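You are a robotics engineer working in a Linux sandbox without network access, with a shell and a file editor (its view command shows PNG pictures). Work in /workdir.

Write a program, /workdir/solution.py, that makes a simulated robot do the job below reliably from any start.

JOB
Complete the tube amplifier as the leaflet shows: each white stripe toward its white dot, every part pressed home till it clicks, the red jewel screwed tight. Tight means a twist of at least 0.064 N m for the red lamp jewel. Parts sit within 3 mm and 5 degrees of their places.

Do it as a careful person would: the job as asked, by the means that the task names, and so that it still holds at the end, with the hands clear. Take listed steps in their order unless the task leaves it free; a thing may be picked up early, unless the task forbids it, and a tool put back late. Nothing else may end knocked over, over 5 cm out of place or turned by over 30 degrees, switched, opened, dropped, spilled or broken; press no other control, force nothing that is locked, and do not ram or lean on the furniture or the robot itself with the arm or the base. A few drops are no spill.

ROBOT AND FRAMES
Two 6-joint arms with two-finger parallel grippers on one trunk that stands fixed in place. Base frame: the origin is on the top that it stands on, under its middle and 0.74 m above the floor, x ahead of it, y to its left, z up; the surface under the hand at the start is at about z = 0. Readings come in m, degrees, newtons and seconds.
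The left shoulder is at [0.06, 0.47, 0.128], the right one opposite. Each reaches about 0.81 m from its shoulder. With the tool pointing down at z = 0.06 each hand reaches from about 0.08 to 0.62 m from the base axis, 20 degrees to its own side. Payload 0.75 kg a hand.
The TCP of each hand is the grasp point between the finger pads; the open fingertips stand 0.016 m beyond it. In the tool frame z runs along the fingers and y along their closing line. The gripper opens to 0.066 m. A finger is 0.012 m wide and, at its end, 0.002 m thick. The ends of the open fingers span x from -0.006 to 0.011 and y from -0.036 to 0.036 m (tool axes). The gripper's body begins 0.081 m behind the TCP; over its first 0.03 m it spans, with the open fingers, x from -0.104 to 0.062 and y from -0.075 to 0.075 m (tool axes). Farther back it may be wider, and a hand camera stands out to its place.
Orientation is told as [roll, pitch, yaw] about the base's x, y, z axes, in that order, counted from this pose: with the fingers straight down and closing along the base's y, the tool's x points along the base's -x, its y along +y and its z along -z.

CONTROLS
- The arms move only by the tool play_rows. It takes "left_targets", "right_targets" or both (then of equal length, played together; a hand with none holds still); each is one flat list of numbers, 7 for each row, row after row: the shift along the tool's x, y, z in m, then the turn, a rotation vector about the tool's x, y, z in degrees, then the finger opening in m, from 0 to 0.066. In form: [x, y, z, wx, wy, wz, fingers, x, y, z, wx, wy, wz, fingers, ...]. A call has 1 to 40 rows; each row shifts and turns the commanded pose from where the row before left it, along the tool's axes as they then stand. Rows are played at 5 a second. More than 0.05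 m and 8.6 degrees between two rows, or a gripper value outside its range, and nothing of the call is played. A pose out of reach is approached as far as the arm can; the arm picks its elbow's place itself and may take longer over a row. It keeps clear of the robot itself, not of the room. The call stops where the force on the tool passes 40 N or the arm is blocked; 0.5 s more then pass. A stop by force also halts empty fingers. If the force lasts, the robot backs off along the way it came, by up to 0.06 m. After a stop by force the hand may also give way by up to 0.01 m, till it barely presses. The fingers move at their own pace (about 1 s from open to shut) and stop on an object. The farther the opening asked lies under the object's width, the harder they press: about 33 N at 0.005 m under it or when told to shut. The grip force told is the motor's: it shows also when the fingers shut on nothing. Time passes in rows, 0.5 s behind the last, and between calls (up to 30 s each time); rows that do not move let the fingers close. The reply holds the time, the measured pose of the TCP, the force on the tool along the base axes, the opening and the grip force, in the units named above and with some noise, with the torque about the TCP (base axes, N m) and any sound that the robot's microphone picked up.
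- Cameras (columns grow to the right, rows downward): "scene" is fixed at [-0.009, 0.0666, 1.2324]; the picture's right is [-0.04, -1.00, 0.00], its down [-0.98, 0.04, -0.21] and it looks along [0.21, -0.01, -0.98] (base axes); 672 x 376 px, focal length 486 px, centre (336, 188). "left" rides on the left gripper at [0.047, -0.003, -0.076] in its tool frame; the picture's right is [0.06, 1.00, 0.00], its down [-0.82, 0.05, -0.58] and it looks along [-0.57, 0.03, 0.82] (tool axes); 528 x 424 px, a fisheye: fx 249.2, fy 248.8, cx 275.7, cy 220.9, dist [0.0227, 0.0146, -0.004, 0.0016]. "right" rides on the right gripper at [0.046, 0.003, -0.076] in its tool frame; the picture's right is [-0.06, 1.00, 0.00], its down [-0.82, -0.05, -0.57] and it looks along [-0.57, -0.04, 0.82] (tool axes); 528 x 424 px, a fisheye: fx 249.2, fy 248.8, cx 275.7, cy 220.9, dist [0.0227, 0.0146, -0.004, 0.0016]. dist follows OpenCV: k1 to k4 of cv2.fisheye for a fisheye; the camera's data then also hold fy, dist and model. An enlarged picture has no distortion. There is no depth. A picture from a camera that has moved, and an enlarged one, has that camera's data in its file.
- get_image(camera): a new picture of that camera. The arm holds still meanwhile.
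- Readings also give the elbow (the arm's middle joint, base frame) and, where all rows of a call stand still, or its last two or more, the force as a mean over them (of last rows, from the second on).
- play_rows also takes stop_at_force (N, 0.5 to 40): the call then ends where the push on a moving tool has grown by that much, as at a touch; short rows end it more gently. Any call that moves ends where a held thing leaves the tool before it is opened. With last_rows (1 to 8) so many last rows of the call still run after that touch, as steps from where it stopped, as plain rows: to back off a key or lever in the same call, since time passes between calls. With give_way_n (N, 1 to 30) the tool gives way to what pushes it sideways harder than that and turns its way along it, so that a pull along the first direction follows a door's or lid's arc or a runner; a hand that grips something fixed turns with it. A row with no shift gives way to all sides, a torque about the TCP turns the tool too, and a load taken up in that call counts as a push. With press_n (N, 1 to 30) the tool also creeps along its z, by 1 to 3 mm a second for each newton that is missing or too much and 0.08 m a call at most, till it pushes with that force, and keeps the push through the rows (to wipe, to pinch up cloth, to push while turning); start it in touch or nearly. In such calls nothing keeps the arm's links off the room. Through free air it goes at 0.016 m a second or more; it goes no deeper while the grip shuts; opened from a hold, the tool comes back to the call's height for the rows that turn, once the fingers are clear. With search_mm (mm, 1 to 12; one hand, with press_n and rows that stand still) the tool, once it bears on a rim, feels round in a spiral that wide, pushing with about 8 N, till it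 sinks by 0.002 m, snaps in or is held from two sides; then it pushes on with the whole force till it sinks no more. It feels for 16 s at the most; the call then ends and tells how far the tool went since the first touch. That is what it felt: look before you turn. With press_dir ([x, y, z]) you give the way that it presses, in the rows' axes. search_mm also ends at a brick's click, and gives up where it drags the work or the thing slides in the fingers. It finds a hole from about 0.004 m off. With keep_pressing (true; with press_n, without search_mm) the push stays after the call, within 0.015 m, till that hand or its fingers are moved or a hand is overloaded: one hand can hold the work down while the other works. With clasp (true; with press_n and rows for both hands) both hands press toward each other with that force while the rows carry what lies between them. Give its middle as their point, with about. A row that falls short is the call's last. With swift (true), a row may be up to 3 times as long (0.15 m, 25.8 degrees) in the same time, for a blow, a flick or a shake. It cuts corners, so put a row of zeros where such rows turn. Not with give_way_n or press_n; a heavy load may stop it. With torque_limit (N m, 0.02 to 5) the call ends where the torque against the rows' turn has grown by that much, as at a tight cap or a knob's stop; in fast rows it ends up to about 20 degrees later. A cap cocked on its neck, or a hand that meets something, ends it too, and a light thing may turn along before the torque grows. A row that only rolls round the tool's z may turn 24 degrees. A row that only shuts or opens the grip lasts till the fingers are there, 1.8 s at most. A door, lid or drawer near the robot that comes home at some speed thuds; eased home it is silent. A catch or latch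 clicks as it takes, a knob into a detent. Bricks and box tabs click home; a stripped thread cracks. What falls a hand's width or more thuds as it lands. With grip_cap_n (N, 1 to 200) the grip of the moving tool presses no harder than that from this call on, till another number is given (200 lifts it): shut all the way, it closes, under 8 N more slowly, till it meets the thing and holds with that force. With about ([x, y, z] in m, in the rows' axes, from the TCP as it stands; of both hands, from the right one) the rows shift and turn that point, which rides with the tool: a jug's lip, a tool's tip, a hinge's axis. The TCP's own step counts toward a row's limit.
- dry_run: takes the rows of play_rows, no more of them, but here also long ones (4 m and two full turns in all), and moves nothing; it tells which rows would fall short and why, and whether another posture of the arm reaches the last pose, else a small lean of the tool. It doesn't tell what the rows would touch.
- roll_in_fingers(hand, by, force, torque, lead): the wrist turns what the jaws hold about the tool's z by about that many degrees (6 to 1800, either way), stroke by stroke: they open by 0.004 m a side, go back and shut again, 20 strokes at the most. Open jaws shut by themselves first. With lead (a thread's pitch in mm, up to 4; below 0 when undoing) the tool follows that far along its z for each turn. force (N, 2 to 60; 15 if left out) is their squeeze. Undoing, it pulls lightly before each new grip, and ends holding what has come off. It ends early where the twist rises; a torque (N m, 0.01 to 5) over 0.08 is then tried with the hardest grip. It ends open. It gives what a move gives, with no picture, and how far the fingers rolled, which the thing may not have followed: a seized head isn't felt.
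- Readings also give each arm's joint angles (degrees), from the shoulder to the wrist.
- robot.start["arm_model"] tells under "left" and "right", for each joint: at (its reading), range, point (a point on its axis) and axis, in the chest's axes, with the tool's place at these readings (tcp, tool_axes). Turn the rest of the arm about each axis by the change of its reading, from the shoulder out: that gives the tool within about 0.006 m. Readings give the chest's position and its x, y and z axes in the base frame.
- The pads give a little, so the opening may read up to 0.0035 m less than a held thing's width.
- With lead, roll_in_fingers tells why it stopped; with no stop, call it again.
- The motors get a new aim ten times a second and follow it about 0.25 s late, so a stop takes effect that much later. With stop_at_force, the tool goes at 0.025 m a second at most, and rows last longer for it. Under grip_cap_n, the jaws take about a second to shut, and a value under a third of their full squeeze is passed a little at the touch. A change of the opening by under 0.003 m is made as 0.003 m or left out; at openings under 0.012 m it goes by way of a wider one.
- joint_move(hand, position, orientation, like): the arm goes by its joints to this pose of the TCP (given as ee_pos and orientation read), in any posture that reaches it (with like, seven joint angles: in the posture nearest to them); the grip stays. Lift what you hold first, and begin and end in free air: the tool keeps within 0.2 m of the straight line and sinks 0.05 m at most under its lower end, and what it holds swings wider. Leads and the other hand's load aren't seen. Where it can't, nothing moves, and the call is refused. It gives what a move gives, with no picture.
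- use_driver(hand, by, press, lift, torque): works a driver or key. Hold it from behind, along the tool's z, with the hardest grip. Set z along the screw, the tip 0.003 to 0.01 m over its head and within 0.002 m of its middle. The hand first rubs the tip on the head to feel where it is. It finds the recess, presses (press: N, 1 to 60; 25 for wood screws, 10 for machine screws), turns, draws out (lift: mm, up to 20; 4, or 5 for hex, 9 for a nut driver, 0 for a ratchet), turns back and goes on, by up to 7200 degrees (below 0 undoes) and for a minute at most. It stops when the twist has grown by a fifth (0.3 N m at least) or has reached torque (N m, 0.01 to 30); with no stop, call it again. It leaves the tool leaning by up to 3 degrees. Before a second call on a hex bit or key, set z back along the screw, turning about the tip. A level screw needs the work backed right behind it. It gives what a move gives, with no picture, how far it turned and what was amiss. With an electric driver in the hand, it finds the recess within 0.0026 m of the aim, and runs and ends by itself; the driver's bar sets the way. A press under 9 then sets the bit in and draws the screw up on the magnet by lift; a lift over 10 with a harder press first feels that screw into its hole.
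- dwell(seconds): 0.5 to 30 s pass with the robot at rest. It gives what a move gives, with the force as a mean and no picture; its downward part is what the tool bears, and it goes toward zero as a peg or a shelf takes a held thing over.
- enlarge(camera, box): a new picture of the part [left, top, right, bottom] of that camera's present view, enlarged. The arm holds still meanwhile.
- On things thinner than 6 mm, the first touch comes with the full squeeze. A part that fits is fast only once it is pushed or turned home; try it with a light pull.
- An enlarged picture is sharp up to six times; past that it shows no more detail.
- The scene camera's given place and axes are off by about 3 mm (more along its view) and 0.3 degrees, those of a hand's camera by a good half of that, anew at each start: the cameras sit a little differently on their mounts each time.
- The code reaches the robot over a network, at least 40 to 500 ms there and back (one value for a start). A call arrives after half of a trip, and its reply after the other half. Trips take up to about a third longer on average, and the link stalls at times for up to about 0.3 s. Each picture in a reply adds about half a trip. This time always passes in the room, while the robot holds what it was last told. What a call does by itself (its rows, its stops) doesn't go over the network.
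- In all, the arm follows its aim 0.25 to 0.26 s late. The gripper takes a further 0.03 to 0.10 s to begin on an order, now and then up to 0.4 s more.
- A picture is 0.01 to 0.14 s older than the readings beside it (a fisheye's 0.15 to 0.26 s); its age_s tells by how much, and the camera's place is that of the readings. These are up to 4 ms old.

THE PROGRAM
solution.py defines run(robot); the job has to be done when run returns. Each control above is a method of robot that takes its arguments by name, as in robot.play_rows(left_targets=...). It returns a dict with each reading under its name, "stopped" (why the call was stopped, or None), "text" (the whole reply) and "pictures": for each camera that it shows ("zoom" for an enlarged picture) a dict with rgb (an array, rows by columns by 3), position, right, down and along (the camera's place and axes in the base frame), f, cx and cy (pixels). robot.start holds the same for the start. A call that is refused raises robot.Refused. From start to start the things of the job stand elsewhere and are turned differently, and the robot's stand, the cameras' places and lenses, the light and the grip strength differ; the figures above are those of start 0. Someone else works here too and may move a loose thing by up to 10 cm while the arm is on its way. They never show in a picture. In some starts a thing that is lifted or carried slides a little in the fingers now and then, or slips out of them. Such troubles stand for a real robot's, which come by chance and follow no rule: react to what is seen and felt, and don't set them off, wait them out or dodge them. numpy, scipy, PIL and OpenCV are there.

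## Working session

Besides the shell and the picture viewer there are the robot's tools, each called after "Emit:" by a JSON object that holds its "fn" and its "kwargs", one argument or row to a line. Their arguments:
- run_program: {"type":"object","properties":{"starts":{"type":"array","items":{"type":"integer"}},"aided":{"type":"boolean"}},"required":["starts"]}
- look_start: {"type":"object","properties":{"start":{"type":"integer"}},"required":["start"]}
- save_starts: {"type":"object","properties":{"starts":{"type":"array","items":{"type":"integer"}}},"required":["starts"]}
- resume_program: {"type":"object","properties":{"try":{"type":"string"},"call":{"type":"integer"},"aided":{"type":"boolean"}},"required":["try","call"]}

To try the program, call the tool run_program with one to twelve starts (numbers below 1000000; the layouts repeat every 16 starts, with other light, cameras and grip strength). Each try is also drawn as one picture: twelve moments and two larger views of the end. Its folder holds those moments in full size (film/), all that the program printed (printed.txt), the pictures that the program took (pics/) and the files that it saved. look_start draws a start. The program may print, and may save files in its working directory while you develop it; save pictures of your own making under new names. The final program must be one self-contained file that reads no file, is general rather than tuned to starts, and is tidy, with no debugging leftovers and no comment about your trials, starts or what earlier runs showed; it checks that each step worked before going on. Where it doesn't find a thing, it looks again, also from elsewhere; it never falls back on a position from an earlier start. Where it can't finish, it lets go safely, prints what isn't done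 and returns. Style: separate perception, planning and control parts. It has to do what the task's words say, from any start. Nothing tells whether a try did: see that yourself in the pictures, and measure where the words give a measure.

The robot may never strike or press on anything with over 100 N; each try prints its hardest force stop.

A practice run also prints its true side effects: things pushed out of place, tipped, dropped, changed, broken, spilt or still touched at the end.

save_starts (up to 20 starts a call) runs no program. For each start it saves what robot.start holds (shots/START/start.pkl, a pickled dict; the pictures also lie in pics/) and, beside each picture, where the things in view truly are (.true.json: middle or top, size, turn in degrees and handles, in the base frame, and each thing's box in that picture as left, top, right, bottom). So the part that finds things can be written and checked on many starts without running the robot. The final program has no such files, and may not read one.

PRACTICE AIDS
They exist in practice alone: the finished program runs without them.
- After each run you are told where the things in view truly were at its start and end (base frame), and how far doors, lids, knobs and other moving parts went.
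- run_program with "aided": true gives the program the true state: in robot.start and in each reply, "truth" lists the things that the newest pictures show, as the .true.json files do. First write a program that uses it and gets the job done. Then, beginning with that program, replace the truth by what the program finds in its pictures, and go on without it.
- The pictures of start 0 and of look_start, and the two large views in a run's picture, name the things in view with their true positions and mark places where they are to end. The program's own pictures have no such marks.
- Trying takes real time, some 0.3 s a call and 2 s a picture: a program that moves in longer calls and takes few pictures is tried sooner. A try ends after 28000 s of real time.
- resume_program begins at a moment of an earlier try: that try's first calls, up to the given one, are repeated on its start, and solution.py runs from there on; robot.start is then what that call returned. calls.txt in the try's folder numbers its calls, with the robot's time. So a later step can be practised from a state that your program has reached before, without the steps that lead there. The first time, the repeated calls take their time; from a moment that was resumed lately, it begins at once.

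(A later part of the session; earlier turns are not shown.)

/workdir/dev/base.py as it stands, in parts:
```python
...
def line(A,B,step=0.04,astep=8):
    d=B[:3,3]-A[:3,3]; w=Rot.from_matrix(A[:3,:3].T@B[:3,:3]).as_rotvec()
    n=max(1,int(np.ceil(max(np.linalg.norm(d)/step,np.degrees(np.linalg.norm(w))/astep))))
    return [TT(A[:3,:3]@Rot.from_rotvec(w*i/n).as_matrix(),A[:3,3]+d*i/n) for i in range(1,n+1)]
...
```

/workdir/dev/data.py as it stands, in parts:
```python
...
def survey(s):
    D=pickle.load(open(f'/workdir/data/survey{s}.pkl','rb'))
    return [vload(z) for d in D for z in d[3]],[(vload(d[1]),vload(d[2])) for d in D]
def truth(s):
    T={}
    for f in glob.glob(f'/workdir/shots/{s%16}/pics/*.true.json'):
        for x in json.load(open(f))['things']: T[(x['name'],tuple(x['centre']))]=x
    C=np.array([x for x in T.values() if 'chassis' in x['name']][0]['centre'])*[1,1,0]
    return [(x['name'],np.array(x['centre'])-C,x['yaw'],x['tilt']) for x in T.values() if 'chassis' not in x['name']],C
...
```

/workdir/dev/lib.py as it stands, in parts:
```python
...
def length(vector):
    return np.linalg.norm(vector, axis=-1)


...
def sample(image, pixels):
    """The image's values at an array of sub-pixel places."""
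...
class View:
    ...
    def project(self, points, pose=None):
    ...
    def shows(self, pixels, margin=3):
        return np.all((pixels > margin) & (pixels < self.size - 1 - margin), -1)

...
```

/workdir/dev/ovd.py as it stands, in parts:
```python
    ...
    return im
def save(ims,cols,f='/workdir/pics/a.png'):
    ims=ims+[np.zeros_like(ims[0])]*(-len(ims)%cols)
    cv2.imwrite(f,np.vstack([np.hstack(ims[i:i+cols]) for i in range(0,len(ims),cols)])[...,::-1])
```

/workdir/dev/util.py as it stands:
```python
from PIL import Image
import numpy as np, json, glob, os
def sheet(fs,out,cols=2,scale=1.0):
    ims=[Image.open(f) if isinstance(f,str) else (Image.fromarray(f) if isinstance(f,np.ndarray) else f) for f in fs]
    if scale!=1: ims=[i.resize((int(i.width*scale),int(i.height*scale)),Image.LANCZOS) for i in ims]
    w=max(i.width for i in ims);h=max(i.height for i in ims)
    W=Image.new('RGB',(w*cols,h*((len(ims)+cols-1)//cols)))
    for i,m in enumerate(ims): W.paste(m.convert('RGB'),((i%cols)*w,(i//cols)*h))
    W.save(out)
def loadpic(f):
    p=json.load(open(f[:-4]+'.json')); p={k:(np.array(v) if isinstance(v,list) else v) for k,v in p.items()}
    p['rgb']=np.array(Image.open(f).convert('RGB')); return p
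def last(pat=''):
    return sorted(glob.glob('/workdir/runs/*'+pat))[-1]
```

Emit:
{"fn": "run_program", "kwargs": {
  "starts": [112,119,124,118,120,122]
}}

```text
start 112: the program ran to its end; ended at 2890 s after 1800 calls; force stops 0; side effects: none; picture: runs/024_start112/film.png
truly, at the start (base frame, m): amplifier chassis middle [0.347, 0.13, 0.069], turned -90.0 degrees; small tube middle [0.173, 0.185, 0.01], turned 176.0 degrees; small tube middle [0.423, -0.124, 0.019], turned 173.0 degrees; small tube middle [0.39, -0.264, 0.019], turned -166.0 degrees; blue capacitor middle [0.167, 0.306, 0.016], turned 72.0 degrees; blue capacitor middle [0.213, 0.445, 0.025], turned -9.0 degrees; brown rectifier tube middle [0.196, 0.585, 0.017], turned 96.0 degrees; black power tube middle [0.335, 0.375, 0.058], turned -113.0 degrees; black power tube middle [0.398, 0.461, 0.024], turned -62.0 degrees; black power tube middle [0.375, 0.527, 0.025], turned 114.0 degrees; black power tube middle [0.287, 0.508, 0.024], turned -22.0 degrees; tube shield middle [0.171, -0.059, 0.013], turned -14.0 degrees; tube shield middle [0.3, -0.185, 0.04], turned -78.0 degrees; tube shield middle [0.251, -0.204, 0.022], turned -39.0 degrees; pointer knob middle [0.163, -0.112, 0.01], turned 112.0 degrees; pointer knob middle [0.094, -0.193, 0.01], turned 91.0 degrees
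truly, at the end (base frame, m): amplifier chassis middle [0.347, 0.13, 0.069], turned -90.0 degrees; small tube middle [0.278, 0.17, 0.087], turned -90.0 degrees; small tube middle [0.278, 0.278, 0.087], turned -89.0 degrees; small tube middle [0.278, 0.224, 0.087], turned -89.0 degrees; blue capacitor middle [0.417, 0.118, 0.092], turned -39.0 degrees; blue capacitor middle [0.417, 0.064, 0.092], turned 80.0 degrees; brown rectifier tube middle [0.343, -0.007, 0.111], turned -91.0 degrees; black power tube middle [0.343, 0.272, 0.104], turned -89.0 degrees; black power tube middle [0.343, 0.14, 0.104], turned -90.0 degrees; black power tube middle [0.343, 0.074, 0.104], turned -89.0 degrees; black power tube middle [0.343, 0.206, 0.104], turned -89.0 degrees; tube shield middle [0.278, 0.224, 0.088], turned -132.0 degrees; tube shield middle [0.278, 0.278, 0.088], turned -115.0 degrees; tube shield middle [0.278, 0.17, 0.088], turned -157.0 degrees; pointer knob middle [0.281, 0.116, 0.067], turned -90.0 degrees; pointer knob middle [0.281, 0.07, 0.067], turned -90.0 degrees
red jewel: the jewel is not tight yet
The amplifier is complete.

start 119: the program ran to its end; ended at 3375 s after 2027 calls; force stops 0; side effects: none; picture: runs/024_start119/film.png
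truly, at the start (base frame, m): amplifier chassis middle [0.347, 0.13, 0.069], turned -90.0 degrees; small tube middle [0.136, -0.012, 0.01], turned -25.0 degrees; small tube middle [0.498, -0.019, 0.01], turned -34.0 degrees; small tube middle [0.405, -0.214, 0.02], turned 179.0 degrees; blue capacitor middle [0.173, 0.321, 0.016], turned 100.0 degrees; blue capacitor middle [0.449, 0.507, 0.025], turned 48.0 degrees; brown rectifier tube middle [0.185, 0.591, 0.017], turned -154.0 degrees; black power tube middle [0.335, 0.375, 0.058], turned -113.0 degrees; black power tube middle [0.447, 0.433, 0.024], turned 77.0 degrees; black power tube middle [0.209, 0.444, 0.024], turned 168.0 degrees; black power tube middle [0.534, 0.187, 0.015], turned 63.0 degrees; tube shield middle [0.215, 0.09, 0.022], turned -5.0 degrees; tube shield middle [0.3, -0.185, 0.04], turned -78.0 degrees; tube shield middle [0.406, -0.263, 0.022], turned -5.0 degrees; pointer knob middle [0.28, -0.119, 0.019], turned -145.0 degrees; pointer knob middle [0.138, -0.267, 0.01], turned -75.0 degrees
truly, at the end (base frame, m): amplifier chassis middle [0.347, 0.129, 0.069], turned -90.0 degrees; small tube middle [0.278, 0.278, 0.087], turned -90.0 degrees; small tube middle [0.278, 0.17, 0.087], turned -89.0 degrees; small tube middle [0.278, 0.224, 0.087], turned -89.0 degrees; blue capacitor middle [0.417, 0.063, 0.092], turned 36.0 degrees; blue capacitor middle [0.417, 0.117, 0.092], turned -123.0 degrees; brown rectifier tube middle [0.343, -0.008, 0.111], turned -91.0 degrees; black power tube middle [0.343, 0.271, 0.104], turned -89.0 degrees; black power tube middle [0.343, 0.205, 0.104], turned -89.0 degrees; black power tube middle [0.343, 0.073, 0.104], turned -89.0 degrees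; black power tube middle [0.343, 0.139, 0.104], turned -89.0 degrees; tube shield middle [0.278, 0.17, 0.088], turned -166.0 degrees; tube shield middle [0.278, 0.278, 0.088], turned 108.0 degrees; tube shield middle [0.278, 0.224, 0.088], turned -165.0 degrees; pointer knob middle [0.281, 0.024, 0.067], turned -90.0 degrees; pointer knob middle [0.281, 0.07, 0.067], turned -90.0 degrees
blue capacitor 2: the blue capacitor is not where it was seen
brown rectifier: the stripe of the brown rectifier was not found
brown rectifier: the stripe of the brown rectifier was not found
brown rectifier: the stripe of the brown rectifier was not found
brown rectifier: the stripe of the brown rectifier was not found
brown rectifier: the brown rectifier is not where it was seen
small tube 3: the fingers did not get round the small tube
small tube 3: the small tube is not where it was seen
tube shield 2: the tube shield is not where it was seen
The amplifier is complete.

start 124: the program ran to its end; ended at 2421 s after 1686 calls; force stops 0; side effects: none; picture: runs/024_start124/film.png
truly, at the start (base frame, m): amplifier chassis middle [0.347, 0.03, 0.069], turned -90.0 degrees; small tube middle [0.14, -0.14, 0.01], turned -110.0 degrees; small tube middle [0.239, -0.422, 0.01], turned -90.0 degrees; small tube middle [0.399, -0.286, 0.019], turned -141.0 degrees; blue capacitor middle [0.178, 0.186, 0.022], turned -175.0 degrees; blue capacitor middle [0.498, 0.237, 0.02], turned -49.0 degrees; brown rectifier tube middle [0.392, 0.31, 0.034], turned -85.0 degrees; black power tube middle [0.335, 0.275, 0.058], turned -113.0 degrees; black power tube middle [0.145, 0.342, 0.015], turned -98.0 degrees; black power tube middle [0.371, 0.403, 0.024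], turned -33.0 degrees; black power tube middle [0.524, 0.119, 0.015], turned 105.0 degrees; tube shield middle [0.147, -0.063, 0.013], turned 7.0 degrees; tube shield middle [0.3, -0.285, 0.04], turned -78.0 degrees; tube shield middle [0.437, -0.207, 0.022], turned 153.0 degrees; pointer knob middle [0.261, -0.229, 0.019], turned -90.0 degrees; pointer knob middle [0.369, -0.381, 0.019], turned -83.0 degrees
truly, at the end (base frame, m): amplifier chassis middle [0.347, 0.03, 0.069], turned -90.0 degrees; small tube middle [0.278, 0.178, 0.087], turned -89.0 degrees; small tube middle [0.278, 0.124, 0.087], turned -90.0 degrees; small tube middle [0.399, -0.286, 0.019], turned -141.0 degrees; blue capacitor middle [0.417, 0.018, 0.092], turned 1.0 degrees; blue capacitor middle [0.417, -0.036, 0.092], turned 12.0 degrees; brown rectifier tube middle [0.343, -0.107, 0.111], turned -91.0 degrees; black power tube middle [0.343, 0.172, 0.104], turned -89.0 degrees; black power tube middle [0.343, 0.106, 0.104], turned -89.0 degrees; black power tube middle [0.343, -0.026, 0.104], turned -91.0 degrees; black power tube middle [0.343, 0.04, 0.104], turned -89.0 degrees; tube shield middle [0.147, -0.063, 0.013], turned 7.0 degrees; tube shield middle [0.3, -0.285, 0.04], turned -78.0 degrees; tube shield middle [0.437, -0.207, 0.022], turned 153.0 degrees; pointer knob middle [0.261, -0.229, 0.019], turned -90.0 degrees; pointer knob middle [0.369, -0.381, 0.019], turned -84.0 degrees
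small tube 1: the stripe of the small tube was not found
small tube 2: the stripe of the small tube was not found
small tube 3: no small tube was seen where a hand can take it
small tube 3: no small tube was seen where a hand can take it
small tube 3: no small tube was seen where a hand can take it
small tube 3: no small tube was seen where a hand can take it
small tube 3: no small tube was seen where a hand can take it
small tube 3: no small tube was seen where a hand can take it

start 118: the program ran to its end; ended at 2326 s after 1526 calls; force stops 1, the hardest at 40 N; side effects: none; picture: runs/024_start118/film.png
truly, at the start (base frame, m): amplifier chassis middle [0.344, 0.031, 0.069], turned -90.0 degrees; small tube middle [0.211, -0.187, 0.019], turned -46.0 degrees; small tube middle [0.139, -0.346, 0.01], turned -147.0 degrees; small tube middle [0.416, -0.382, 0.019], turned 53.0 degrees; blue capacitor middle [0.165, 0.246, 0.016], turned 41.0 degrees; blue capacitor middle [0.388, 0.36, 0.025], turned 118.0 degrees; brown rectifier tube middle [0.173, 0.342, 0.023], turned -131.0 degrees; black power tube middle [0.332, 0.276, 0.058], turned -113.0 degrees; black power tube middle [0.289, 0.389, 0.024], turned -179.0 degrees; black power tube middle [0.446, 0.325, 0.024], turned -103.0 degrees; black power tube middle [0.535, 0.023, 0.015], turned -164.0 degrees; tube shield middle [0.19, -0.005, 0.022], turned -101.0 degrees; tube shield middle [0.298, -0.284, 0.04], turned -78.0 degrees; tube shield middle [0.417, -0.243, 0.022], turned -10.0 degrees; pointer knob middle [0.219, -0.256, 0.019], turned -50.0 degrees; pointer knob middle [0.184, -0.348, 0.015], turned 130.0 degrees
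truly, at the end (base frame, m): amplifier chassis middle [0.344, 0.03, 0.069], turned -90.0 degrees; small tube middle [0.275, 0.124, 0.087], turned -90.0 degrees; small tube middle [0.275, 0.07, 0.087], turned -90.0 degrees; small tube middle [0.275, 0.178, 0.087], turned -88.0 degrees; blue capacitor middle [0.414, 0.018, 0.092], turned 128.0 degrees; blue capacitor middle [0.414, -0.036, 0.092], turned -74.0 degrees; brown rectifier tube middle [0.34, -0.107, 0.111], turned -91.0 degrees; black power tube middle [0.34, 0.172, 0.104], turned -89.0 degrees; black power tube middle [0.34, -0.026, 0.104], turned -90.0 degrees; black power tube middle [0.34, 0.106, 0.104], turned -89.0 degrees; black power tube middle [0.34, 0.04, 0.104], turned -90.0 degrees; tube shield middle [0.275, 0.07, 0.088], turned 171.0 degrees; tube shield middle [0.275, 0.178, 0.088], turned -115.0 degrees; tube shield middle [0.275, 0.124, 0.088], turned -131.0 degrees; pointer knob middle [0.278, 0.016, 0.067], turned -90.0 degrees; pointer knob middle [0.278, -0.076, 0.067], turned -90.0 degrees
tube shield 3: the tube shield is not where it was seen
The amplifier is complete.

start 120: the program ran to its end; ended at 166 s after 113 calls; force stops 0; side effects: none; picture: runs/024_start120/film.png
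truly, at the start (base frame, m): amplifier chassis middle [0.347, -0.07, 0.069], turned -90.0 degrees; small tube middle [0.371, -0.336, 0.019], turned -35.0 degrees; small tube middle [0.467, -0.281, 0.019], turned 141.0 degrees; small tube middle [0.252, -0.438, 0.019], turned -144.0 degrees; blue capacitor middle [0.284, 0.158, 0.025], turned -25.0 degrees; blue capacitor middle [0.157, 0.302, 0.016], turned 111.0 degrees; brown rectifier tube middle [0.333, 0.308, 0.065], turned -113.0 degrees; black power tube middle [0.335, 0.175, 0.058], turned -113.0 degrees; black power tube middle [0.537, 0.13, 0.015], turned 75.0 degrees; black power tube middle [0.558, 0.245, 0.015], turned -25.0 degrees; black power tube middle [0.337, 0.239, 0.058], turned -173.0 degrees; tube shield middle [0.202, -0.24, 0.022], turned -81.0 degrees; tube shield middle [0.3, -0.385, 0.04], turned -78.0 degrees; tube shield middle [0.187, -0.555, 0.013], turned -94.0 degrees; pointer knob middle [0.275, -0.313, 0.019], turned 178.0 degrees; pointer knob middle [0.426, -0.429, 0.019], turned -90.0 degrees
truly, at the end (base frame, m): amplifier chassis middle [0.347, -0.07, 0.069], turned -90.0 degrees; small tube middle [0.371, -0.336, 0.019], turned -35.0 degrees; small tube middle [0.252, -0.438, 0.019], turned -144.0 degrees; blue capacitor middle [0.284, 0.158, 0.025], turned -25.0 degrees; blue capacitor middle [0.157, 0.302, 0.016], turned 111.0 degrees; brown rectifier tube middle [0.333, 0.308, 0.065], turned -113.0 degrees; black power tube middle [0.335, 0.175, 0.058], turned -113.0 degrees; black power tube middle [0.537, 0.13, 0.015], turned 75.0 degrees; black power tube middle [0.558, 0.245, 0.015], turned -25.0 degrees; black power tube middle [0.337, 0.239, 0.058],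 turned -173.0 degrees; tube shield middle [0.202, -0.24, 0.022], turned -81.0 degrees; tube shield middle [0.3, -0.385, 0.04], turned -78.0 degrees; tube shield middle [0.187, -0.555, 0.013], turned -94.0 degrees; pointer knob middle [0.275, -0.313, 0.019], turned 178.0 degrees; pointer knob middle [0.426, -0.429, 0.019], turned -90.0 degrees; pointer knob middle [0.412, -0.48, 0.019], turned 15.0 degrees
the left arm does not get to its place
Not done: blue capacitor 1, blue capacitor 2, black power tube 1, black power tube 2, black power tube 3, black power tube 4, brown rectifier, small tube 1, small tube 2, small tube 3, tube shield 1, tube shield 2, tube shield 3, pointer knob 1, pointer knob 2, pointer knob 3, red jewel

start 122: the program ran to its end; ended at 2742 s after 1913 calls; force stops 0; side effects: none; picture: runs/024_start122/film.png
truly, at the start (base frame, m): amplifier chassis middle [0.347, -0.02, 0.069], turned -90.0 degrees; small tube middle [0.211, -0.135, 0.019], turned -32.0 degrees; small tube middle [0.41, -0.27, 0.019], turned -41.0 degrees; small tube middle [0.253, -0.353, 0.019], turned 16.0 degrees; blue capacitor middle [0.154, 0.134, 0.016], turned -98.0 degrees; blue capacitor middle [0.375, 0.348, 0.025], turned 161.0 degrees; brown rectifier tube middle [0.147, 0.341, 0.017], turned 146.0 degrees; black power tube middle [0.335, 0.225, 0.058], turned -113.0 degrees; black power tube middle [0.528, 0.228, 0.015], turned 79.0 degrees; black power tube middle [0.221, 0.461, 0.015], turned 162.0 degrees; black power tube middle [0.52, 0.061, 0.015], turned 3.0 degrees; tube shield middle [0.151, -0.228, 0.013], turned -104.0 degrees; tube shield middle [0.3, -0.335, 0.04], turned -78.0 degrees; tube shield middle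 [0.43, -0.414, 0.022], turned 136.0 degrees; pointer knob middle [0.204, -0.196, 0.019], turned -17.0 degrees; pointer knob middle [0.301, -0.381, 0.019], turned 11.0 degrees
truly, at the end (base frame, m): amplifier chassis middle [0.347, -0.02, 0.069], turned -90.0 degrees; small tube middle [0.278, 0.074, 0.087], turned -89.0 degrees; small tube middle [0.278, 0.02, 0.087], turned -90.0 degrees; small tube middle [0.278, 0.128, 0.087], turned -88.0 degrees; blue capacitor middle [0.417, -0.032, 0.092], turned 7.0 degrees; blue capacitor middle [0.417, -0.086, 0.092], turned 67.0 degrees; brown rectifier tube middle [0.343, -0.157, 0.111], turned -91.0 degrees; black power tube middle [0.343, 0.122, 0.104], turned -89.0 degrees; black power tube middle [0.343, 0.056, 0.104], turned -89.0 degrees; black power tube middle [0.343, -0.076, 0.104], turned -90.0 degrees; black power tube middle [0.343, -0.01, 0.104], turned -90.0 degrees; tube shield middle [0.278, 0.074, 0.088], turned 180.0 degrees; tube shield middle [0.278, 0.128, 0.088], turned 151.0 degrees; tube shield middle [0.43, -0.414, 0.022], turned 136.0 degrees; pointer knob middle [0.204, -0.196, 0.019], turned -17.0 degrees; pointer knob middle [0.301, -0.381, 0.019], turned 11.0 degrees
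small tube 1: the small tube is not where it was seen
small tube 1: the small tube is not where it was seen
small tube 1: the small tube is not where it was seen
tube shield 3: the tube shield is not where it was seen
tube shield 3: no tube shield was seen where a hand can take it
tube shield 3: the tube shield is not where it was seen
tube shield 3: no tube shield was seen where a hand can take it
tube shield 3: no tube shield was seen where a hand can take it
tube shield 3: no tube shield was seen where a hand can take it
```

```bash
cd /workdir; grep END runs/024*/log.txt; tail -22 runs/024_start120/log.txt | cut -c1-330
```

```text
runs/024_start112/log.txt:END t 2889.5 calls 1800 cpu 135.730835111 rss 298
runs/024_start118/log.txt:END t 2326.2 calls 1526 cpu 168.30177146 rss 462
runs/024_start119/log.txt:END t 3374.4 calls 2027 cpu 322.973085115 rss 431
runs/024_start120/log.txt:END t 166.1 calls 113 cpu 8.625054894 rss 143
runs/024_start122/log.txt:END t 2741.7 calls 1913 cpu 819.633065384 rss 501
runs/024_start124/log.txt:END t 2420.4 calls 1686 cpu 762.718712451 rss 541
    #83 t134.4 l play6 p[-299.7 314.1 275.4] F[1.0, -0.8, 0.1] T[-0.03, -0.04, -0.06] gap 66.1/0 
    #84 t135.8 l dwel p[-299.9 314.2 275.5] F[1.0, -2.6, 0.8] T[-0.04, -0.03, -0.03] gap 66.1/0 
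    #88 t138.3 l play1 p[-268.1 314.3 274.9] F[-0.8, 2.0, -1.8] T[0.01, 0.03, 0.07] gap 66.1/0 
    #89 t139.6 l dwel p[-268.0 314.1 275.0] F[-1.5, 2.6, -1.4] T[0.05, -0.06, 0.08] gap 66.1/0 
    #91 t142.3 l play6 p[-79.9 248.9 272.6] F[-2.7, 3.4, -2.9] T[0.07, 0.03, -0.05] gap 66.1/0 
    #92 t143.8 l dwel p[-79.0 247.7 272.9] F[-3.2, 3.6, -3.2] T[0.02, -0.01, -0.04] gap 66.1/0 
    #96 t146.6 l play1 p[-49.8 267.6 271.3] F[-3.4, 3.0, -3.0] T[-0.03, -0.01, 0.04] gap 66.1/0 
    #97 t147.9 l dwel p[-49.5 267.3 271.7] F[-2.6, 1.9, -1.8] T[-0.03, 0.0, 0.05] gap 66.1/0 
    #99 t150.4 l play5 p[61.6 448.7 274.8] F[5.1, -0.6, 2.4] T[-0.03, 0.03, -0.07] gap 66.1/0 
    #100 t151.7 l dwel p[61.1 448.9 274.9] F[3.4, -0.4, 1.5] T[0.02, -0.1, 0.02] gap 66.1/0 
    #104 t154.4 l play1 p[67.6 484.8 274.8] F[-1.2, -0.2, -0.2] T[-0.02, -0.07, 0.07] gap 66.1/0 
    #105 t155.8 l dwel p[67.7 484.8 275.0] F[-1.8, 0.5, -2.1] T[0.04, -0.03, 0.08] gap 66.1/0 
    #107 t158.3 l play5 p[53.4 653.3 274.8] F[9.2, -15.2, 2.6] T[1.88, 0.45, -1.56] gap 66.1/0 
    #108 t159.4 l join p[52.7 652.5 275.0] F[-2.0, -3.8, -1.7] T[0.42, -0.13, -0.35] gap 66.1/0 
    #109 t160.7 l play2 p[52.8 652.6 275.0] F[-3.1, -23.0, -0.7] T[2.64, -0.16, -1.86] gap 66.1/0 
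    #110 t161.8 l join p[52.8 652.5 275.0] F[-0.8, -2.1, -1.1] T[0.42, 0.04, -0.47] gap 66.1/0 
    #111 t163.1 l play2 p[52.9 652.7 274.9] F[1.8, -21.8, 3.7] T[2.59, -0.07, -1.9] gap 66.1/0 
!! first_survey@111 Failed: the left arm does not get to its place
CLEAR_HANDS@111 t163 
    #112 t164.3 l join p[52.8 653.0 274.8] F[-1.8, -4.4, 0.2] T[0.54, -0.31, -0.4] gap 66.1/0 
    #113 t166.1 l play4 p[-45.4 549.2 323.6] F[2.5, 1.4, 2.9] T[0.01, -0.03, -0.07] gap 66.1/0 
END t 166.1 calls 113 cpu 8.625054894 rss 143
```

View /workdir/runs/024_start118/film.png

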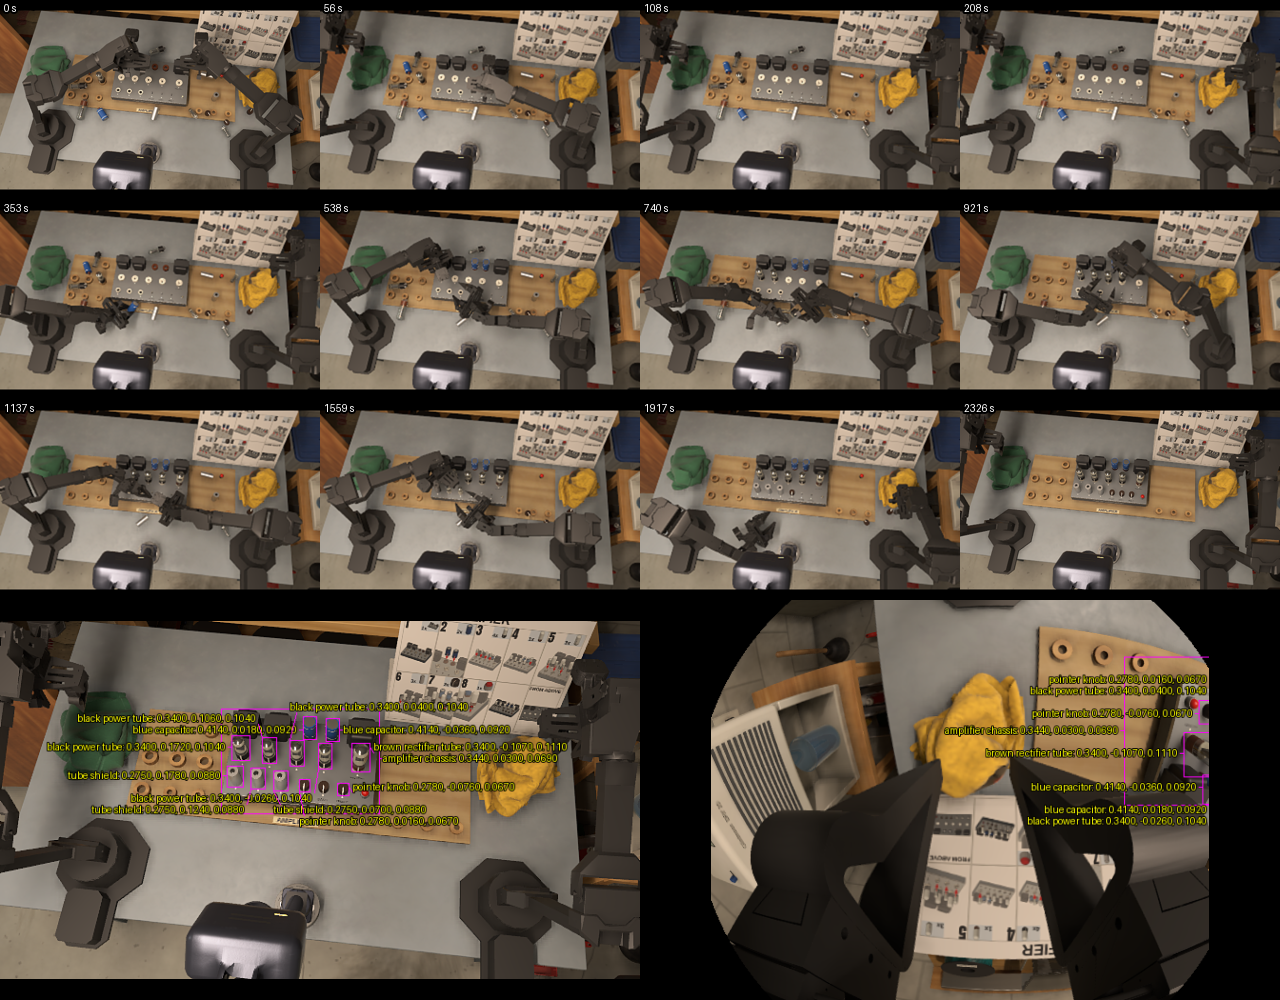

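View /workdir/runs/024_start120/film.png

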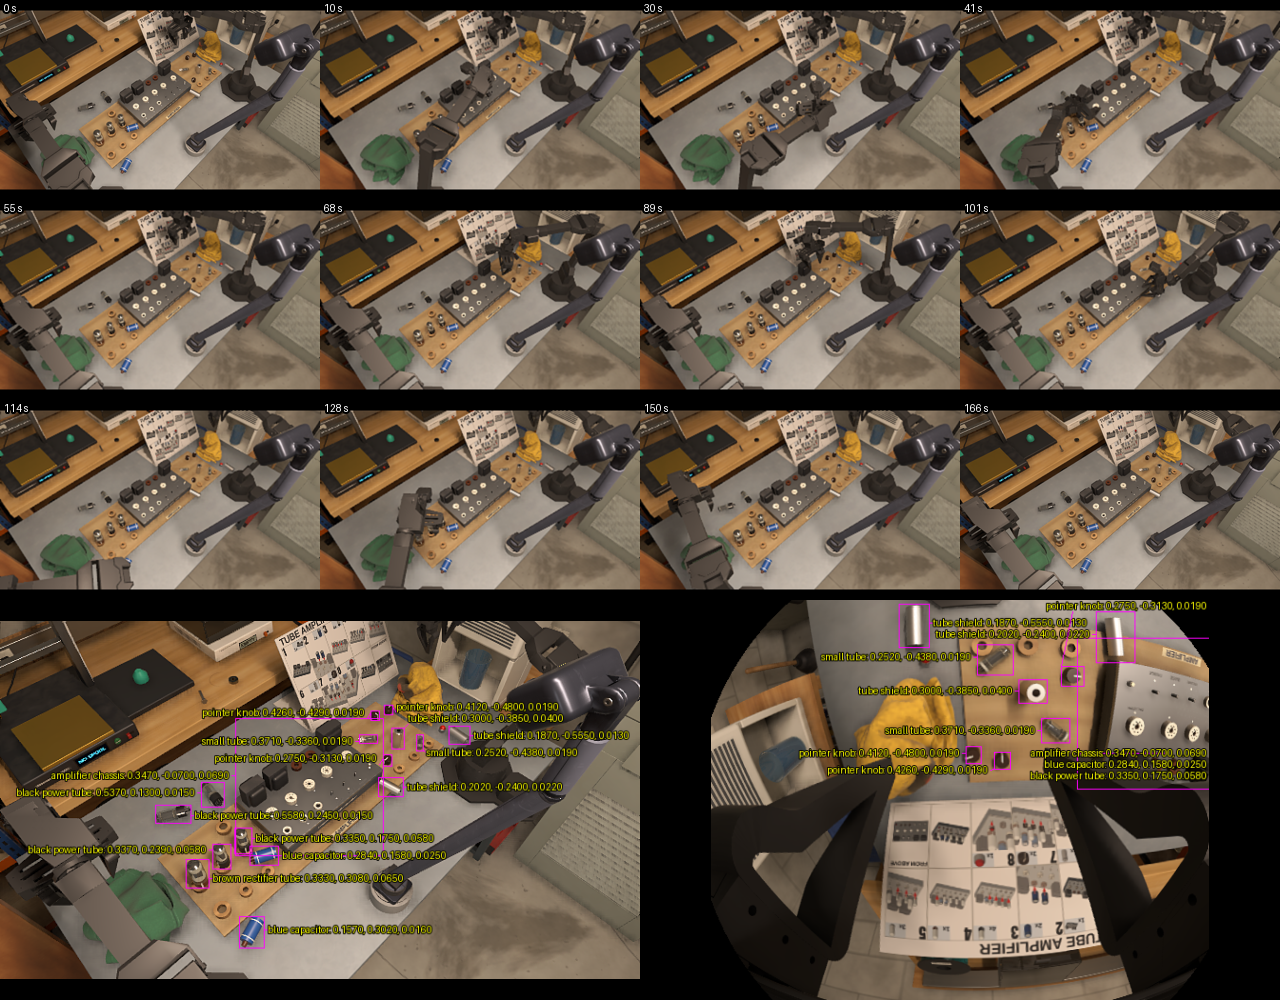

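```bash
cd /workdir; cat src/s5c_obstacles.py; cat dev/data.py | head -30; ls runs/024_start120/pics | tail -8; python3 - <<'E'
import pickle,numpy as np,glob,json
for s in range(16):
    d=pickle.load(open(f'shots/{s}/start.pkl','rb'))
    t=json.load(open(glob.glob(f'shots/{s}/pics/*scene.true.json')[0]))
    t=t if isinstance(t,list) else t.get('things',t)
    c=[x for x in t if 'chassis' in x['name']][0]
    print(s,np.round(np.add(d['arm_model']['left']['point'][1],d['chest position']),3),np.round(np.add(d['arm_model']['right']['point'][1],d['chest position']),3),c.get('centre',c.get('middle')))
E
```

```text
# ======================================================================================
# Perception: whatever else stands on the table
# ======================================================================================

def stereo_points(first, second):
    """Surface points from two wide views that were taken side by side."""
    baseline = second.eye - first.eye
    across = unit(baseline)
    ahead = first.rays(first.size * [0.5, 0.3])
    down = unit(np.cross(ahead, across))
    camera, focal = np.stack([across, down, np.cross(across, down)], 1), 220.0
    flat = np.stack(np.meshgrid(np.arange(-300, 230), np.arange(-110, 130), [focal]), -1)[:, :, 0] / focal
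    rays = flat @ camera.T
    pixels = [view.project(view.eye + rays) for view in (first, second)]
    images = [sample(view.rgb, at) for view, at in zip((first, second), pixels)]
    matcher = cv2.StereoSGBM_create(minDisparity=0, numDisparities=80, blockSize=5, P1=400, P2=2400,
                                    uniquenessRatio=15, speckleWindowSize=150, speckleRange=1, disp12MaxDiff=1)
    disparity = matcher.compute(*images) / 16
    texture = cv2.blur(np.abs(cv2.Sobel(cv2.blur(images[0][..., 1], (3, 3)), cv2.CV_32F, 1, 0)), (7, 7))
    usable = (disparity > 1) & (texture > 7) & first.shows(pixels[0]) & second.shows(pixels[1])
    spans = rays[usable] * (focal * length(baseline) / disparity[usable])[:, None]
    return first.eye + spans[length(spans) < 0.5]


VOXEL, ROOM_CORNER, ROOM_SHAPE = 0.01, np.array([-0.36, -0.75, 0.0]), (80, 150, 24)


def filled_voxels(first, second):
    """Which voxels of the room hold a surface, as one pair of views tells."""
    cells = np.floor((stereo_points(first, second) - ROOM_CORNER) / VOXEL).astype(int)
    counts = np.zeros(ROOM_SHAPE, np.int32)
    np.add.at(counts, tuple(cells[np.all((cells >= 0) & (cells < ROOM_SHAPE), 1)].T), 1)
    return counts >= 4


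def body_round(points):
    """A convex body for a thing that stands on the table. A flat one is a leaning panel like the
    leaflet, which reaches higher than the cameras saw."""
    flat = points
    for tolerance in (0.03, 0.015, 0.015):
        middle = flat.mean(0)
        normal = np.linalg.svd(flat - middle, full_matrices=False)[2][2]
        flat = points[np.abs((points - middle) @ normal) < tolerance]
    if len(flat) < 0.85 * len(points) or abs(normal[2]) > 0.7:
        return Solid.around(np.r_[points, points * [1, 1, 0]])
    across = unit(np.cross(normal, UP))
    lean, sides = np.cross(across, normal), (flat - middle) @ across
    corners = np.array([middle + across * side + lean * (height - middle[2]) / lean[2] + normal * thickness
                        for side in (sides.min() - VOXEL / 2, sides.max() + VOXEL / 2)
                        for height in (0.0, 0.33) for thickness in (-0.003, 0.003)])
    return Solid(np.r_[corners, corners * [1, 1, 0]])


def find_obstacles(votes, known):
    """Bodies round the large things that the voxels' votes show, apart from the known solids."""
    centres = (grid(*map(np.arange, ROOM_SHAPE)) + 0.5) * VOXEL + ROOM_CORNER
    backed = (votes > 0) & (ndimage.maximum_filter(votes, 3) > 1)
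    other = backed.ravel() & (centres[:, 2] > 0.05) & ~within(BOARD_AREA + [[-0.02, 0], [0.02, 0]], centres)
    other[other] = np.min([solid.distance(centres[other]) for solid in known], 0) > 0.015
    labels, count = ndimage.label(other.reshape(ROOM_SHAPE), np.ones((3, 3, 3)))
    clusters = [centres[labels.ravel() == label] for label in range(1, count + 1)]
    return [body_round(points) for points in clusters if np.sum(points[:, 2] > 0.06) > 40]


import sys,json,glob; sys.path.insert(0,'/workdir/dev')
from lib import *
from util import *
def survey(s):
    D=pickle.load(open(f'/workdir/data/survey{s}.pkl','rb'))
    return [vload(z) for d in D for z in d[3]],[(vload(d[1]),vload(d[2])) for d in D]
def truth(s):
    T={}
    for f in glob.glob(f'/workdir/shots/{s%16}/pics/*.true.json'):
        for x in json.load(open(f))['things']: T[(x['name'],tuple(x['centre']))]=x
    C=np.array([x for x in T.values() if 'chassis' in x['name']][0]['centre'])*[1,1,0]
    return [(x['name'],np.array(x['centre'])-C,x['yaw'],x['tilt']) for x in T.values() if 'chassis' not in x['name']],C
def mosaic(Z,z=0.012,res=0.001,X=(0.32,-0.36),Y=(0.75,-0.75)):
    xs=np.arange(X[0],X[1],-res); ys=np.arange(Y[0],Y[1],-res)
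    P=np.stack([*np.meshgrid(xs,ys,indexing='ij'),np.full((len(xs),len(ys)),z)],-1)
    out=np.zeros((len(xs),len(ys),3),np.uint8); best=np.full(out.shape[:2],9.); n=np.zeros(out.shape[:2],int)
    for v in Z:
        px=v.project(P); ok=v.shows(px); d=length((P-v.eye)[...,:2]); n+=ok; ok&=d<best
        out[ok]=sample(v.rgb,px[ok]); best[ok]=d[ok]
    return out,n
KN={'small tube':SMALL_TUBE,'blue capacitor':CAPACITOR,'black power tube':POWER_TUBE,'brown rectifier tube':RECTIFIER,'tube shield':SHIELD,'pointer knob':KNOB,'jewel':JEWEL}
def posed(k,c,axis): R=axes_from(axis,UP if abs(axis[2])<.9 else X_AXIS); return frame(R,c-R@k.middle)
def overlay(v,k,pose,half=None,n=396,pts=None):
    c=transform(pose,k.middle); half=half or max(k.height,2*k.radius)*0.6
    A=axes_from(c-v.eye,v.pose[:3,0]); im=centred(v,c,half,n)
    P=part_edges(k,pose,v.eye)[0] if pts is None else pts; P=P[~hidden(v.blinds,P,v.eye,.0005)]
    l=(P-v.eye)@A; uv=(l[:,:2]/l[:,2:]*length(c-v.eye)+half)/2/half*n-.5
    for u in uv: cv2.circle(im,(int(u[0]*16),int(u[1]*16)),10,(0,255,0),-1,cv2.LINE_AA,4)
    return im
124_zoom.json
124_zoom.png
125_zoom.json
125_zoom.png
126_left.json
126_left.png
129_left.json
129_left.png
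0 [0.06  0.47  0.128] [ 0.06  -0.47   0.128] [0.347, 0.13, 0.069]
1 [0.06  0.47  0.128] [ 0.06  -0.47   0.128] [0.347, 0.13, 0.069]
2 [0.06  0.47  0.128] [ 0.06  -0.47   0.128] [0.347, 0.03, 0.069]
3 [0.06  0.47  0.128] [ 0.06  -0.47   0.128] [0.347, -0.07, 0.069]
4 [0.06  0.47  0.128] [ 0.06  -0.47   0.128] [0.347, 0.13, 0.069]
5 [0.06  0.47  0.128] [ 0.06  -0.47   0.128] [0.347, 0.03, 0.069]
6 [0.06  0.47  0.128] [ 0.06  -0.47   0.128] [0.344, 0.031, 0.069]
7 [0.06  0.47  0.128] [ 0.06  -0.47   0.128] [0.347, 0.13, 0.069]
8 [0.06  0.47  0.128] [ 0.06  -0.47   0.128] [0.347, -0.07, 0.069]
9 [0.06  0.47  0.128] [ 0.06  -0.47   0.128] [0.347, 0.03, 0.069]
10 [0.06  0.47  0.128] [ 0.06  -0.47   0.128] [0.347, -0.02, 0.069]
11 [0.06  0.47  0.128] [ 0.06  -0.47   0.128] [0.347, 0.03, 0.069]
12 [0.06  0.47  0.128] [ 0.06  -0.47   0.128] [0.347, 0.03, 0.069]
13 [0.06  0.47  0.128] [ 0.06  -0.47   0.128] [0.347, 0.08, 0.069]
14 [0.06  0.47  0.128] [ 0.06  -0.47   0.128] [0.347, 0.03, 0.069]
15 [0.06  0.47  0.128] [ 0.06  -0.47   0.128] [0.347, 0.13, 0.069]
```

```bash
cd /workdir/dev; cat > t30.py <<'E'
from data import *
ims=[]
for s in (0,2,3,8):
    Z,F=survey(s); V=[a for a,b in F]
    xs=np.arange(0.5,-0.45,-0.0035); ys=np.arange(1.1,-1.1,-0.0035)
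    P=np.stack([*np.meshgrid(xs,ys,indexing='ij'),np.zeros((len(xs),len(ys)))],-1)
    out=np.zeros((len(xs),len(ys),3),np.uint8); best=np.full(out.shape[:2],9.)
    for v in V:
        px=v.project(P); ok=v.shows(px)&(px[...,1]<215)&(length(px-[276,212])<265); d=length((P-v.eye)[...,:2]); ok&=d<best
        out[ok]=sample(v.rgb,px[ok]); best[ok]=d[ok]
    for y in np.arange(-1,1.01,.1):
        k=int((1.1-y)/.0035); cv2.line(out,(k,0),(k,14 if round(y*10)%5==0 else 7),(255,255,0))
    cv2.putText(out,'%d cy %.2f'%(s,truth(s)[1][1]),(280,30),0,.5,(255,255,0))
    ims.append(out)
from PIL import Image
Image.fromarray(np.vstack([np.hstack(ims[:2]),np.hstack(ims[2:])])).save('/workdir/pics/a.png')
a=[np.array(Image.open('/workdir/runs/024_start120/pics/%s_left.png'%n)) for n in ('126','129')]
Image.fromarray(np.hstack(a)).save('/workdir/pics/b.png')
E
python3 t30.py
```

```text
(no output)
```

View /workdir/pics/a.png

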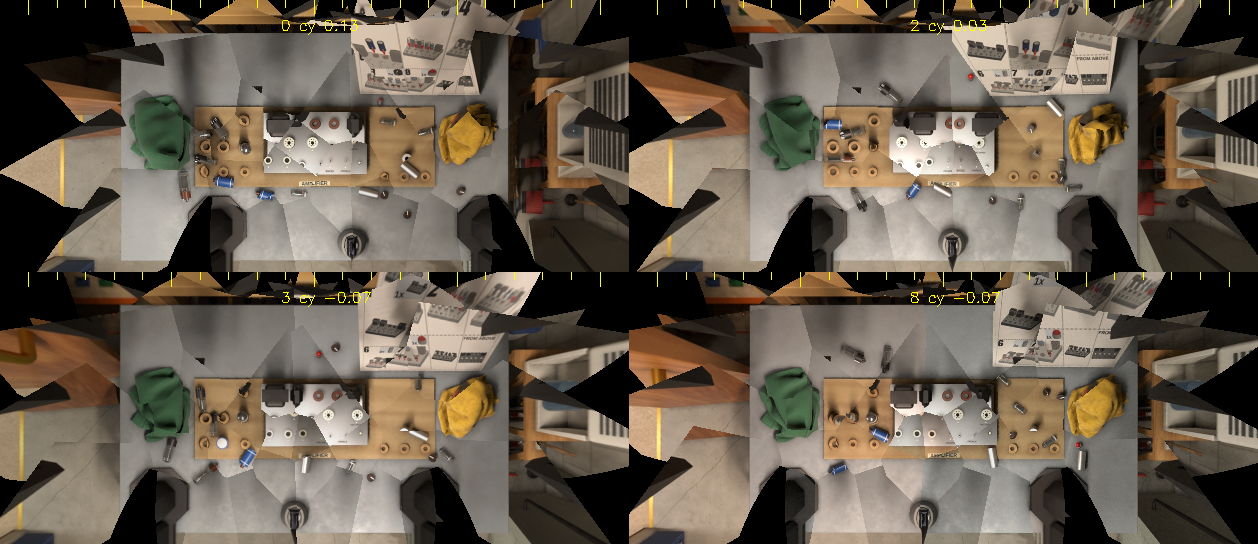

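View /workdir/pics/b.png

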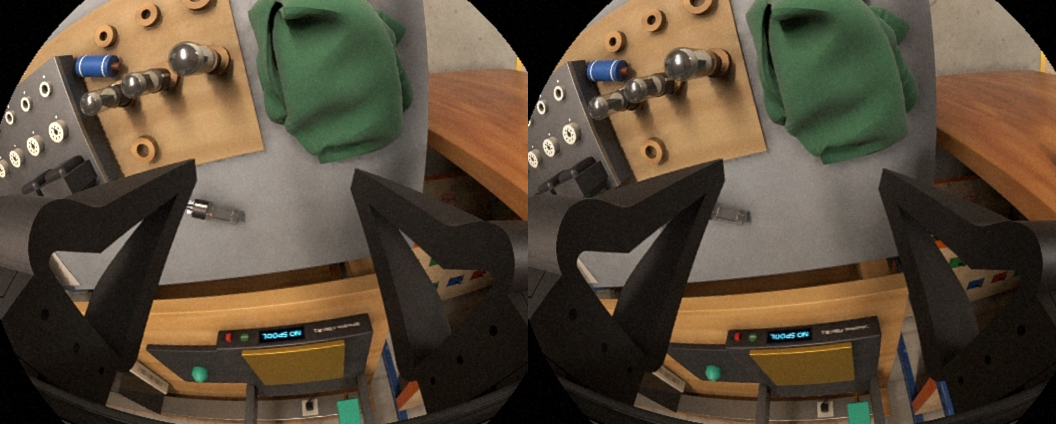

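```bash
cd /workdir; for r in 124 122; do echo == $r; grep -E "^LISTED|^!!|confirm.*r=False|^SURVEY" runs/024_start$r/log.txt | sed 's/ known.*//' | cut -c1-640; done
```

```text
== 124
LISTED cpu 39 views 56 knobp 0.80 [-254.6 -364.2 9.5]; capab 0.76 [150.2 208.3 18.9]; shiet 0.74 [-200.0 -92.1 13.2]; knobp 0.72 [-85.7 -257.9 18.5]; capab 0.72 [-168.9 156.7 21.3]; tubeb 0.70 [-201.9 312.6 15.7]; shiet 0.70 [-46.3 -313.8 40.0]; shiet 0.70 [90.9 -235.3 22.2]; tubeb 0.69 [23.5 373.6 24.7]; tubeb 0.68 [-12.0 245.9 57.0]; tubeb 0.66 [175.6 89.0 15.7]; rectb 0.66 [45.0 281.7 33.6]; jewer 0.63 [-92.5 -337.6 19.7]; tubes 0.62 [-207.1 -168.8 10.0]; tubes 0.61 [-107.6 -451.6 10.0]; knobp 0.45 [117.0 -1.7 14.7]
!! line_up@823 Failed: the stripe of the small tube was not found
!! line_up@921 Failed: the stripe of the small tube was not found
SURVEY@963 t1428 ()
LISTED cpu 122 views 60 knobp 0.79 [-254.7 -364.1 9.5]; shiet 0.77 [-46.4 -314.1 40.0]; shiet 0.75 [-200.0 -91.9 13.2]; knobp 0.71 [-86.1 -258.0 18.5]; shiet 0.70 [91.3 -235.6 22.2]; jewer 0.62 [-92.7 -338.1 19.6]
!! take@1088 Failed: no small tube was seen where a hand can take it
SURVEY@1088 t1579 ()
LISTED cpu 104 views 56 knobp 0.79 [-254.6 -364.5 9.5]; knobp 0.72 [-85.7 -257.8 18.5]; shiet 0.71 [91.0 -235.4 22.2]; jewer 0.61 [-92.7 -338.0 19.6]; shiet 0.61 [-46.5 -313.8 40.0]; shiet 0.59 [-200.2 -91.9 13.2]
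!! take@1202 Failed: no small tube was seen where a hand can take it
SURVEY@1211 t1783 ()
LISTED cpu 127 views 60 knobp 0.79 [-254.4 -364.1 9.5]; knobp 0.73 [-85.4 -257.9 18.5]; shiet 0.72 [91.3 -235.5 22.2]; shiet 0.66 [-199.8 -92.3 13.2]; shiet 0.66 [-46.1 -314.0 40.0]; jewer 0.63 [-92.3 -337.8 19.7]; knobp 0.38 [117.8 -3.2 14.2]; tubes 0.34 [96.4 -7.7 68.6]
!! take@1334 Failed: no small tube was seen where a hand can take it
SURVEY@1334 t1923 ()
LISTED cpu 95 views 52 knobp 0.80 [-254.2 -364.5 9.5]; shiet 0.76 [-199.9 -91.8 13.2]; knobp 0.72 [-85.6 -257.8 18.5]; shiet 0.72 [91.1 -235.2 22.2]; jewer 0.60 [-92.6 -337.8 19.6]; shiet 0.58 [-46.3 -313.7 40.0]; knobp 0.33 [117.8 80.5 21.6]
!! take@1440 Failed: no small tube was seen where a hand can take it
SURVEY@1440 t2077 ()
LISTED cpu 118 views 60 knobp 0.81 [-254.2 -364.3 9.5]; shiet 0.77 [-46.1 -314.2 40.0]; shiet 0.74 [-199.7 -91.8 13.2]; knobp 0.71 [-85.6 -258.1 18.5]; shiet 0.70 [91.2 -235.5 22.2]; jewer 0.63 [-92.3 -338.1 19.6]; knobp 0.34 [118.5 30.3 15.3]
!! take@1562 Failed: no small tube was seen where a hand can take it
SURVEY@1571 t2286 ()
LISTED cpu 82 views 56 knobp 0.81 [-254.5 -364.4 9.5]; knobp 0.77 [-85.8 -257.9 18.5]; shiet 0.71 [-200.1 -92.0 13.2]; shiet 0.70 [91.1 -235.2 22.2]; shiet 0.63 [-46.5 -313.7 40.0]; jewer 0.61 [-92.7 -337.8 19.7]
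!! take@1686 Failed: no small tube was seen where a hand can take it
== 122
LISTED cpu 37 views 58 capab 0.83 [-192.4 155.3 15.7]; capab 0.83 [28.3 369.7 24.7]; knobp 0.75 [-45.7 -360.3 18.4]; knobp 0.73 [-143.0 -175.4 18.6]; tubeb 0.69 [180.5 249.1 15.7]; tubeb 0.69 [-12.1 246.5 57.4]; tubes 0.67 [64.0 -249.0 19.0]; tubeb 0.67 [172.3 81.1 15.7]; shiet 0.67 [-196.2 -206.9 13.2]; rectb 0.67 [-200.4 361.6 17.2]; tubes 0.64 [-136.2 -114.7 19.0]; tubeb 0.63 [-126.9 481.6 15.7]; tubes 0.63 [-94.1 -332.0 19.0]; shiet 0.59 [-46.7 -314.1 40.0]; jewer 0.58 [161.6 -109.1 10.6]; knobp 0.43 [116.5 -27.2 16.6]; shiet 0.36 [139.2 127.1 21.7]
  confirm@763 small tube r=False score [0.24] moved [0.0 0.0 0.0] turn [0.0 0.0 0.0] at [-100.6 -359.5 19.0] axis [13.1 55.8] roll -24.3
!! take@763 Lost: the small tube is not where it was seen
SURVEY@763 t1023 (array([[-0.2341, -0.472 ],
LISTED cpu 41 views 20 knobp 0.75 [-45.7 -360.4 18.5]; shiet 0.68 [-196.3 -207.0 13.2]; shiet 0.60 [-46.8 -314.1 40.0]; tubes 0.65 [-88.2 -333.6 19.0]
  confirm@811 small tube r=False score [0.2] moved [0.0 0.0 0.0] turn [0.0 0.0 0.0] at [-139.4 -86.6 19.0] axis [6.6 -56.9] roll 6.8
!! take@811 Lost: the small tube is not where it was seen
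SURVEY@811 t1122 (array([[-0.2762, -0.2547],
LISTED cpu 50 views 26 knobp 0.71 [-143.1 -175.6 18.4]; shiet 0.67 [-196.2 -206.9 13.2]; tubes 0.70 [-130.2 -113.9 19.0]
  confirm@878 small tube r=False score [0.22] moved [0.0 0.0 0.0] turn [0.0 0.0 0.0] at [38.6 -261.2 19.0] axis [51.6 24.8] roll -77.9
!! take@878 Lost: the small tube is not where it was seen
SURVEY@878 t1236 (array([[-0.076, -0.389],
LISTED cpu 42 views 24 knobp 0.75 [-45.8 -360.3 18.5]; shiet 0.60 [-46.8 -314.0 40.0]; tubes 0.64 [66.5 -254.0 19.0]
  confirm@1325 tube shield r=False score [0.13] moved [0.0 0.0 0.0] turn [0.0 0.0 0.0] at [139.1 157.9 18.0] axis [0.2 -56.9] roll -89.4
!! take@1325 Lost: the tube shield is not where it was seen
SURVEY@1325 t1942 (array([[-0.0008, -0.0129],
LISTED cpu 57 views 24 
SURVEY@1377 t2013 ()
LISTED cpu 107 views 60 knobp 0.73 [-45.5 -360.4 18.4]; knobp 0.67 [-142.1 -175.7 18.2]; jewer 0.62 [161.8 -108.9 10.6]; shiet 0.34 [-91.2 31.8 70.2]
!! take@1499 Failed: no tube shield was seen where a hand can take it
  confirm@1515 tube shield r=False score [0.17] moved [0.0 0.0 0.0] turn [0.0 0.0 0.0] at [-90.8 0.8 70.2] axis [-0.7 57.3] roll 76.9
!! take@1515 Lost: the tube shield is not where it was seen
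SURVEY@1515 t2218 (array([[-0.2312, -0.1082],
LISTED cpu 51 views 22 
SURVEY@1563 t2282 ()
LISTED cpu 110 views 54 knobp 0.79 [-143.5 -175.1 19.5]; knobp 0.77 [-46.1 -360.2 18.5]; jewer 0.62 [161.4 -109.1 10.6]; shiet 0.36 [284.7 -206.6 8.2]
!! take@1673 Failed: no tube shield was seen where a hand can take it
SURVEY@1673 t2426 ()
LISTED cpu 116 views 60 knobp 0.71 [-46.2 -360.3 18.4]; knobp 0.67 [-143.1 -175.7 18.4]; jewer 0.58 [161.5 -109.2 10.6]; knobp 0.45 [116.5 -22.2 25.8]; shiet 0.34 [13.5 434.4 13.2]
!! take@1795 Failed: no tube shield was seen where a hand can take it
SURVEY@1810 t2630 ()
LISTED cpu 97 views 50 knobp 0.78 [-143.4 -174.9 18.1]; knobp 0.78 [-46.1 -360.2 18.4]; jewer 0.63 [161.2 -109.2 10.6]; knobp 0.44 [280.6 -404.7 9.5]
!! take@1913 Failed: no tube shield was seen where a hand can take it
```

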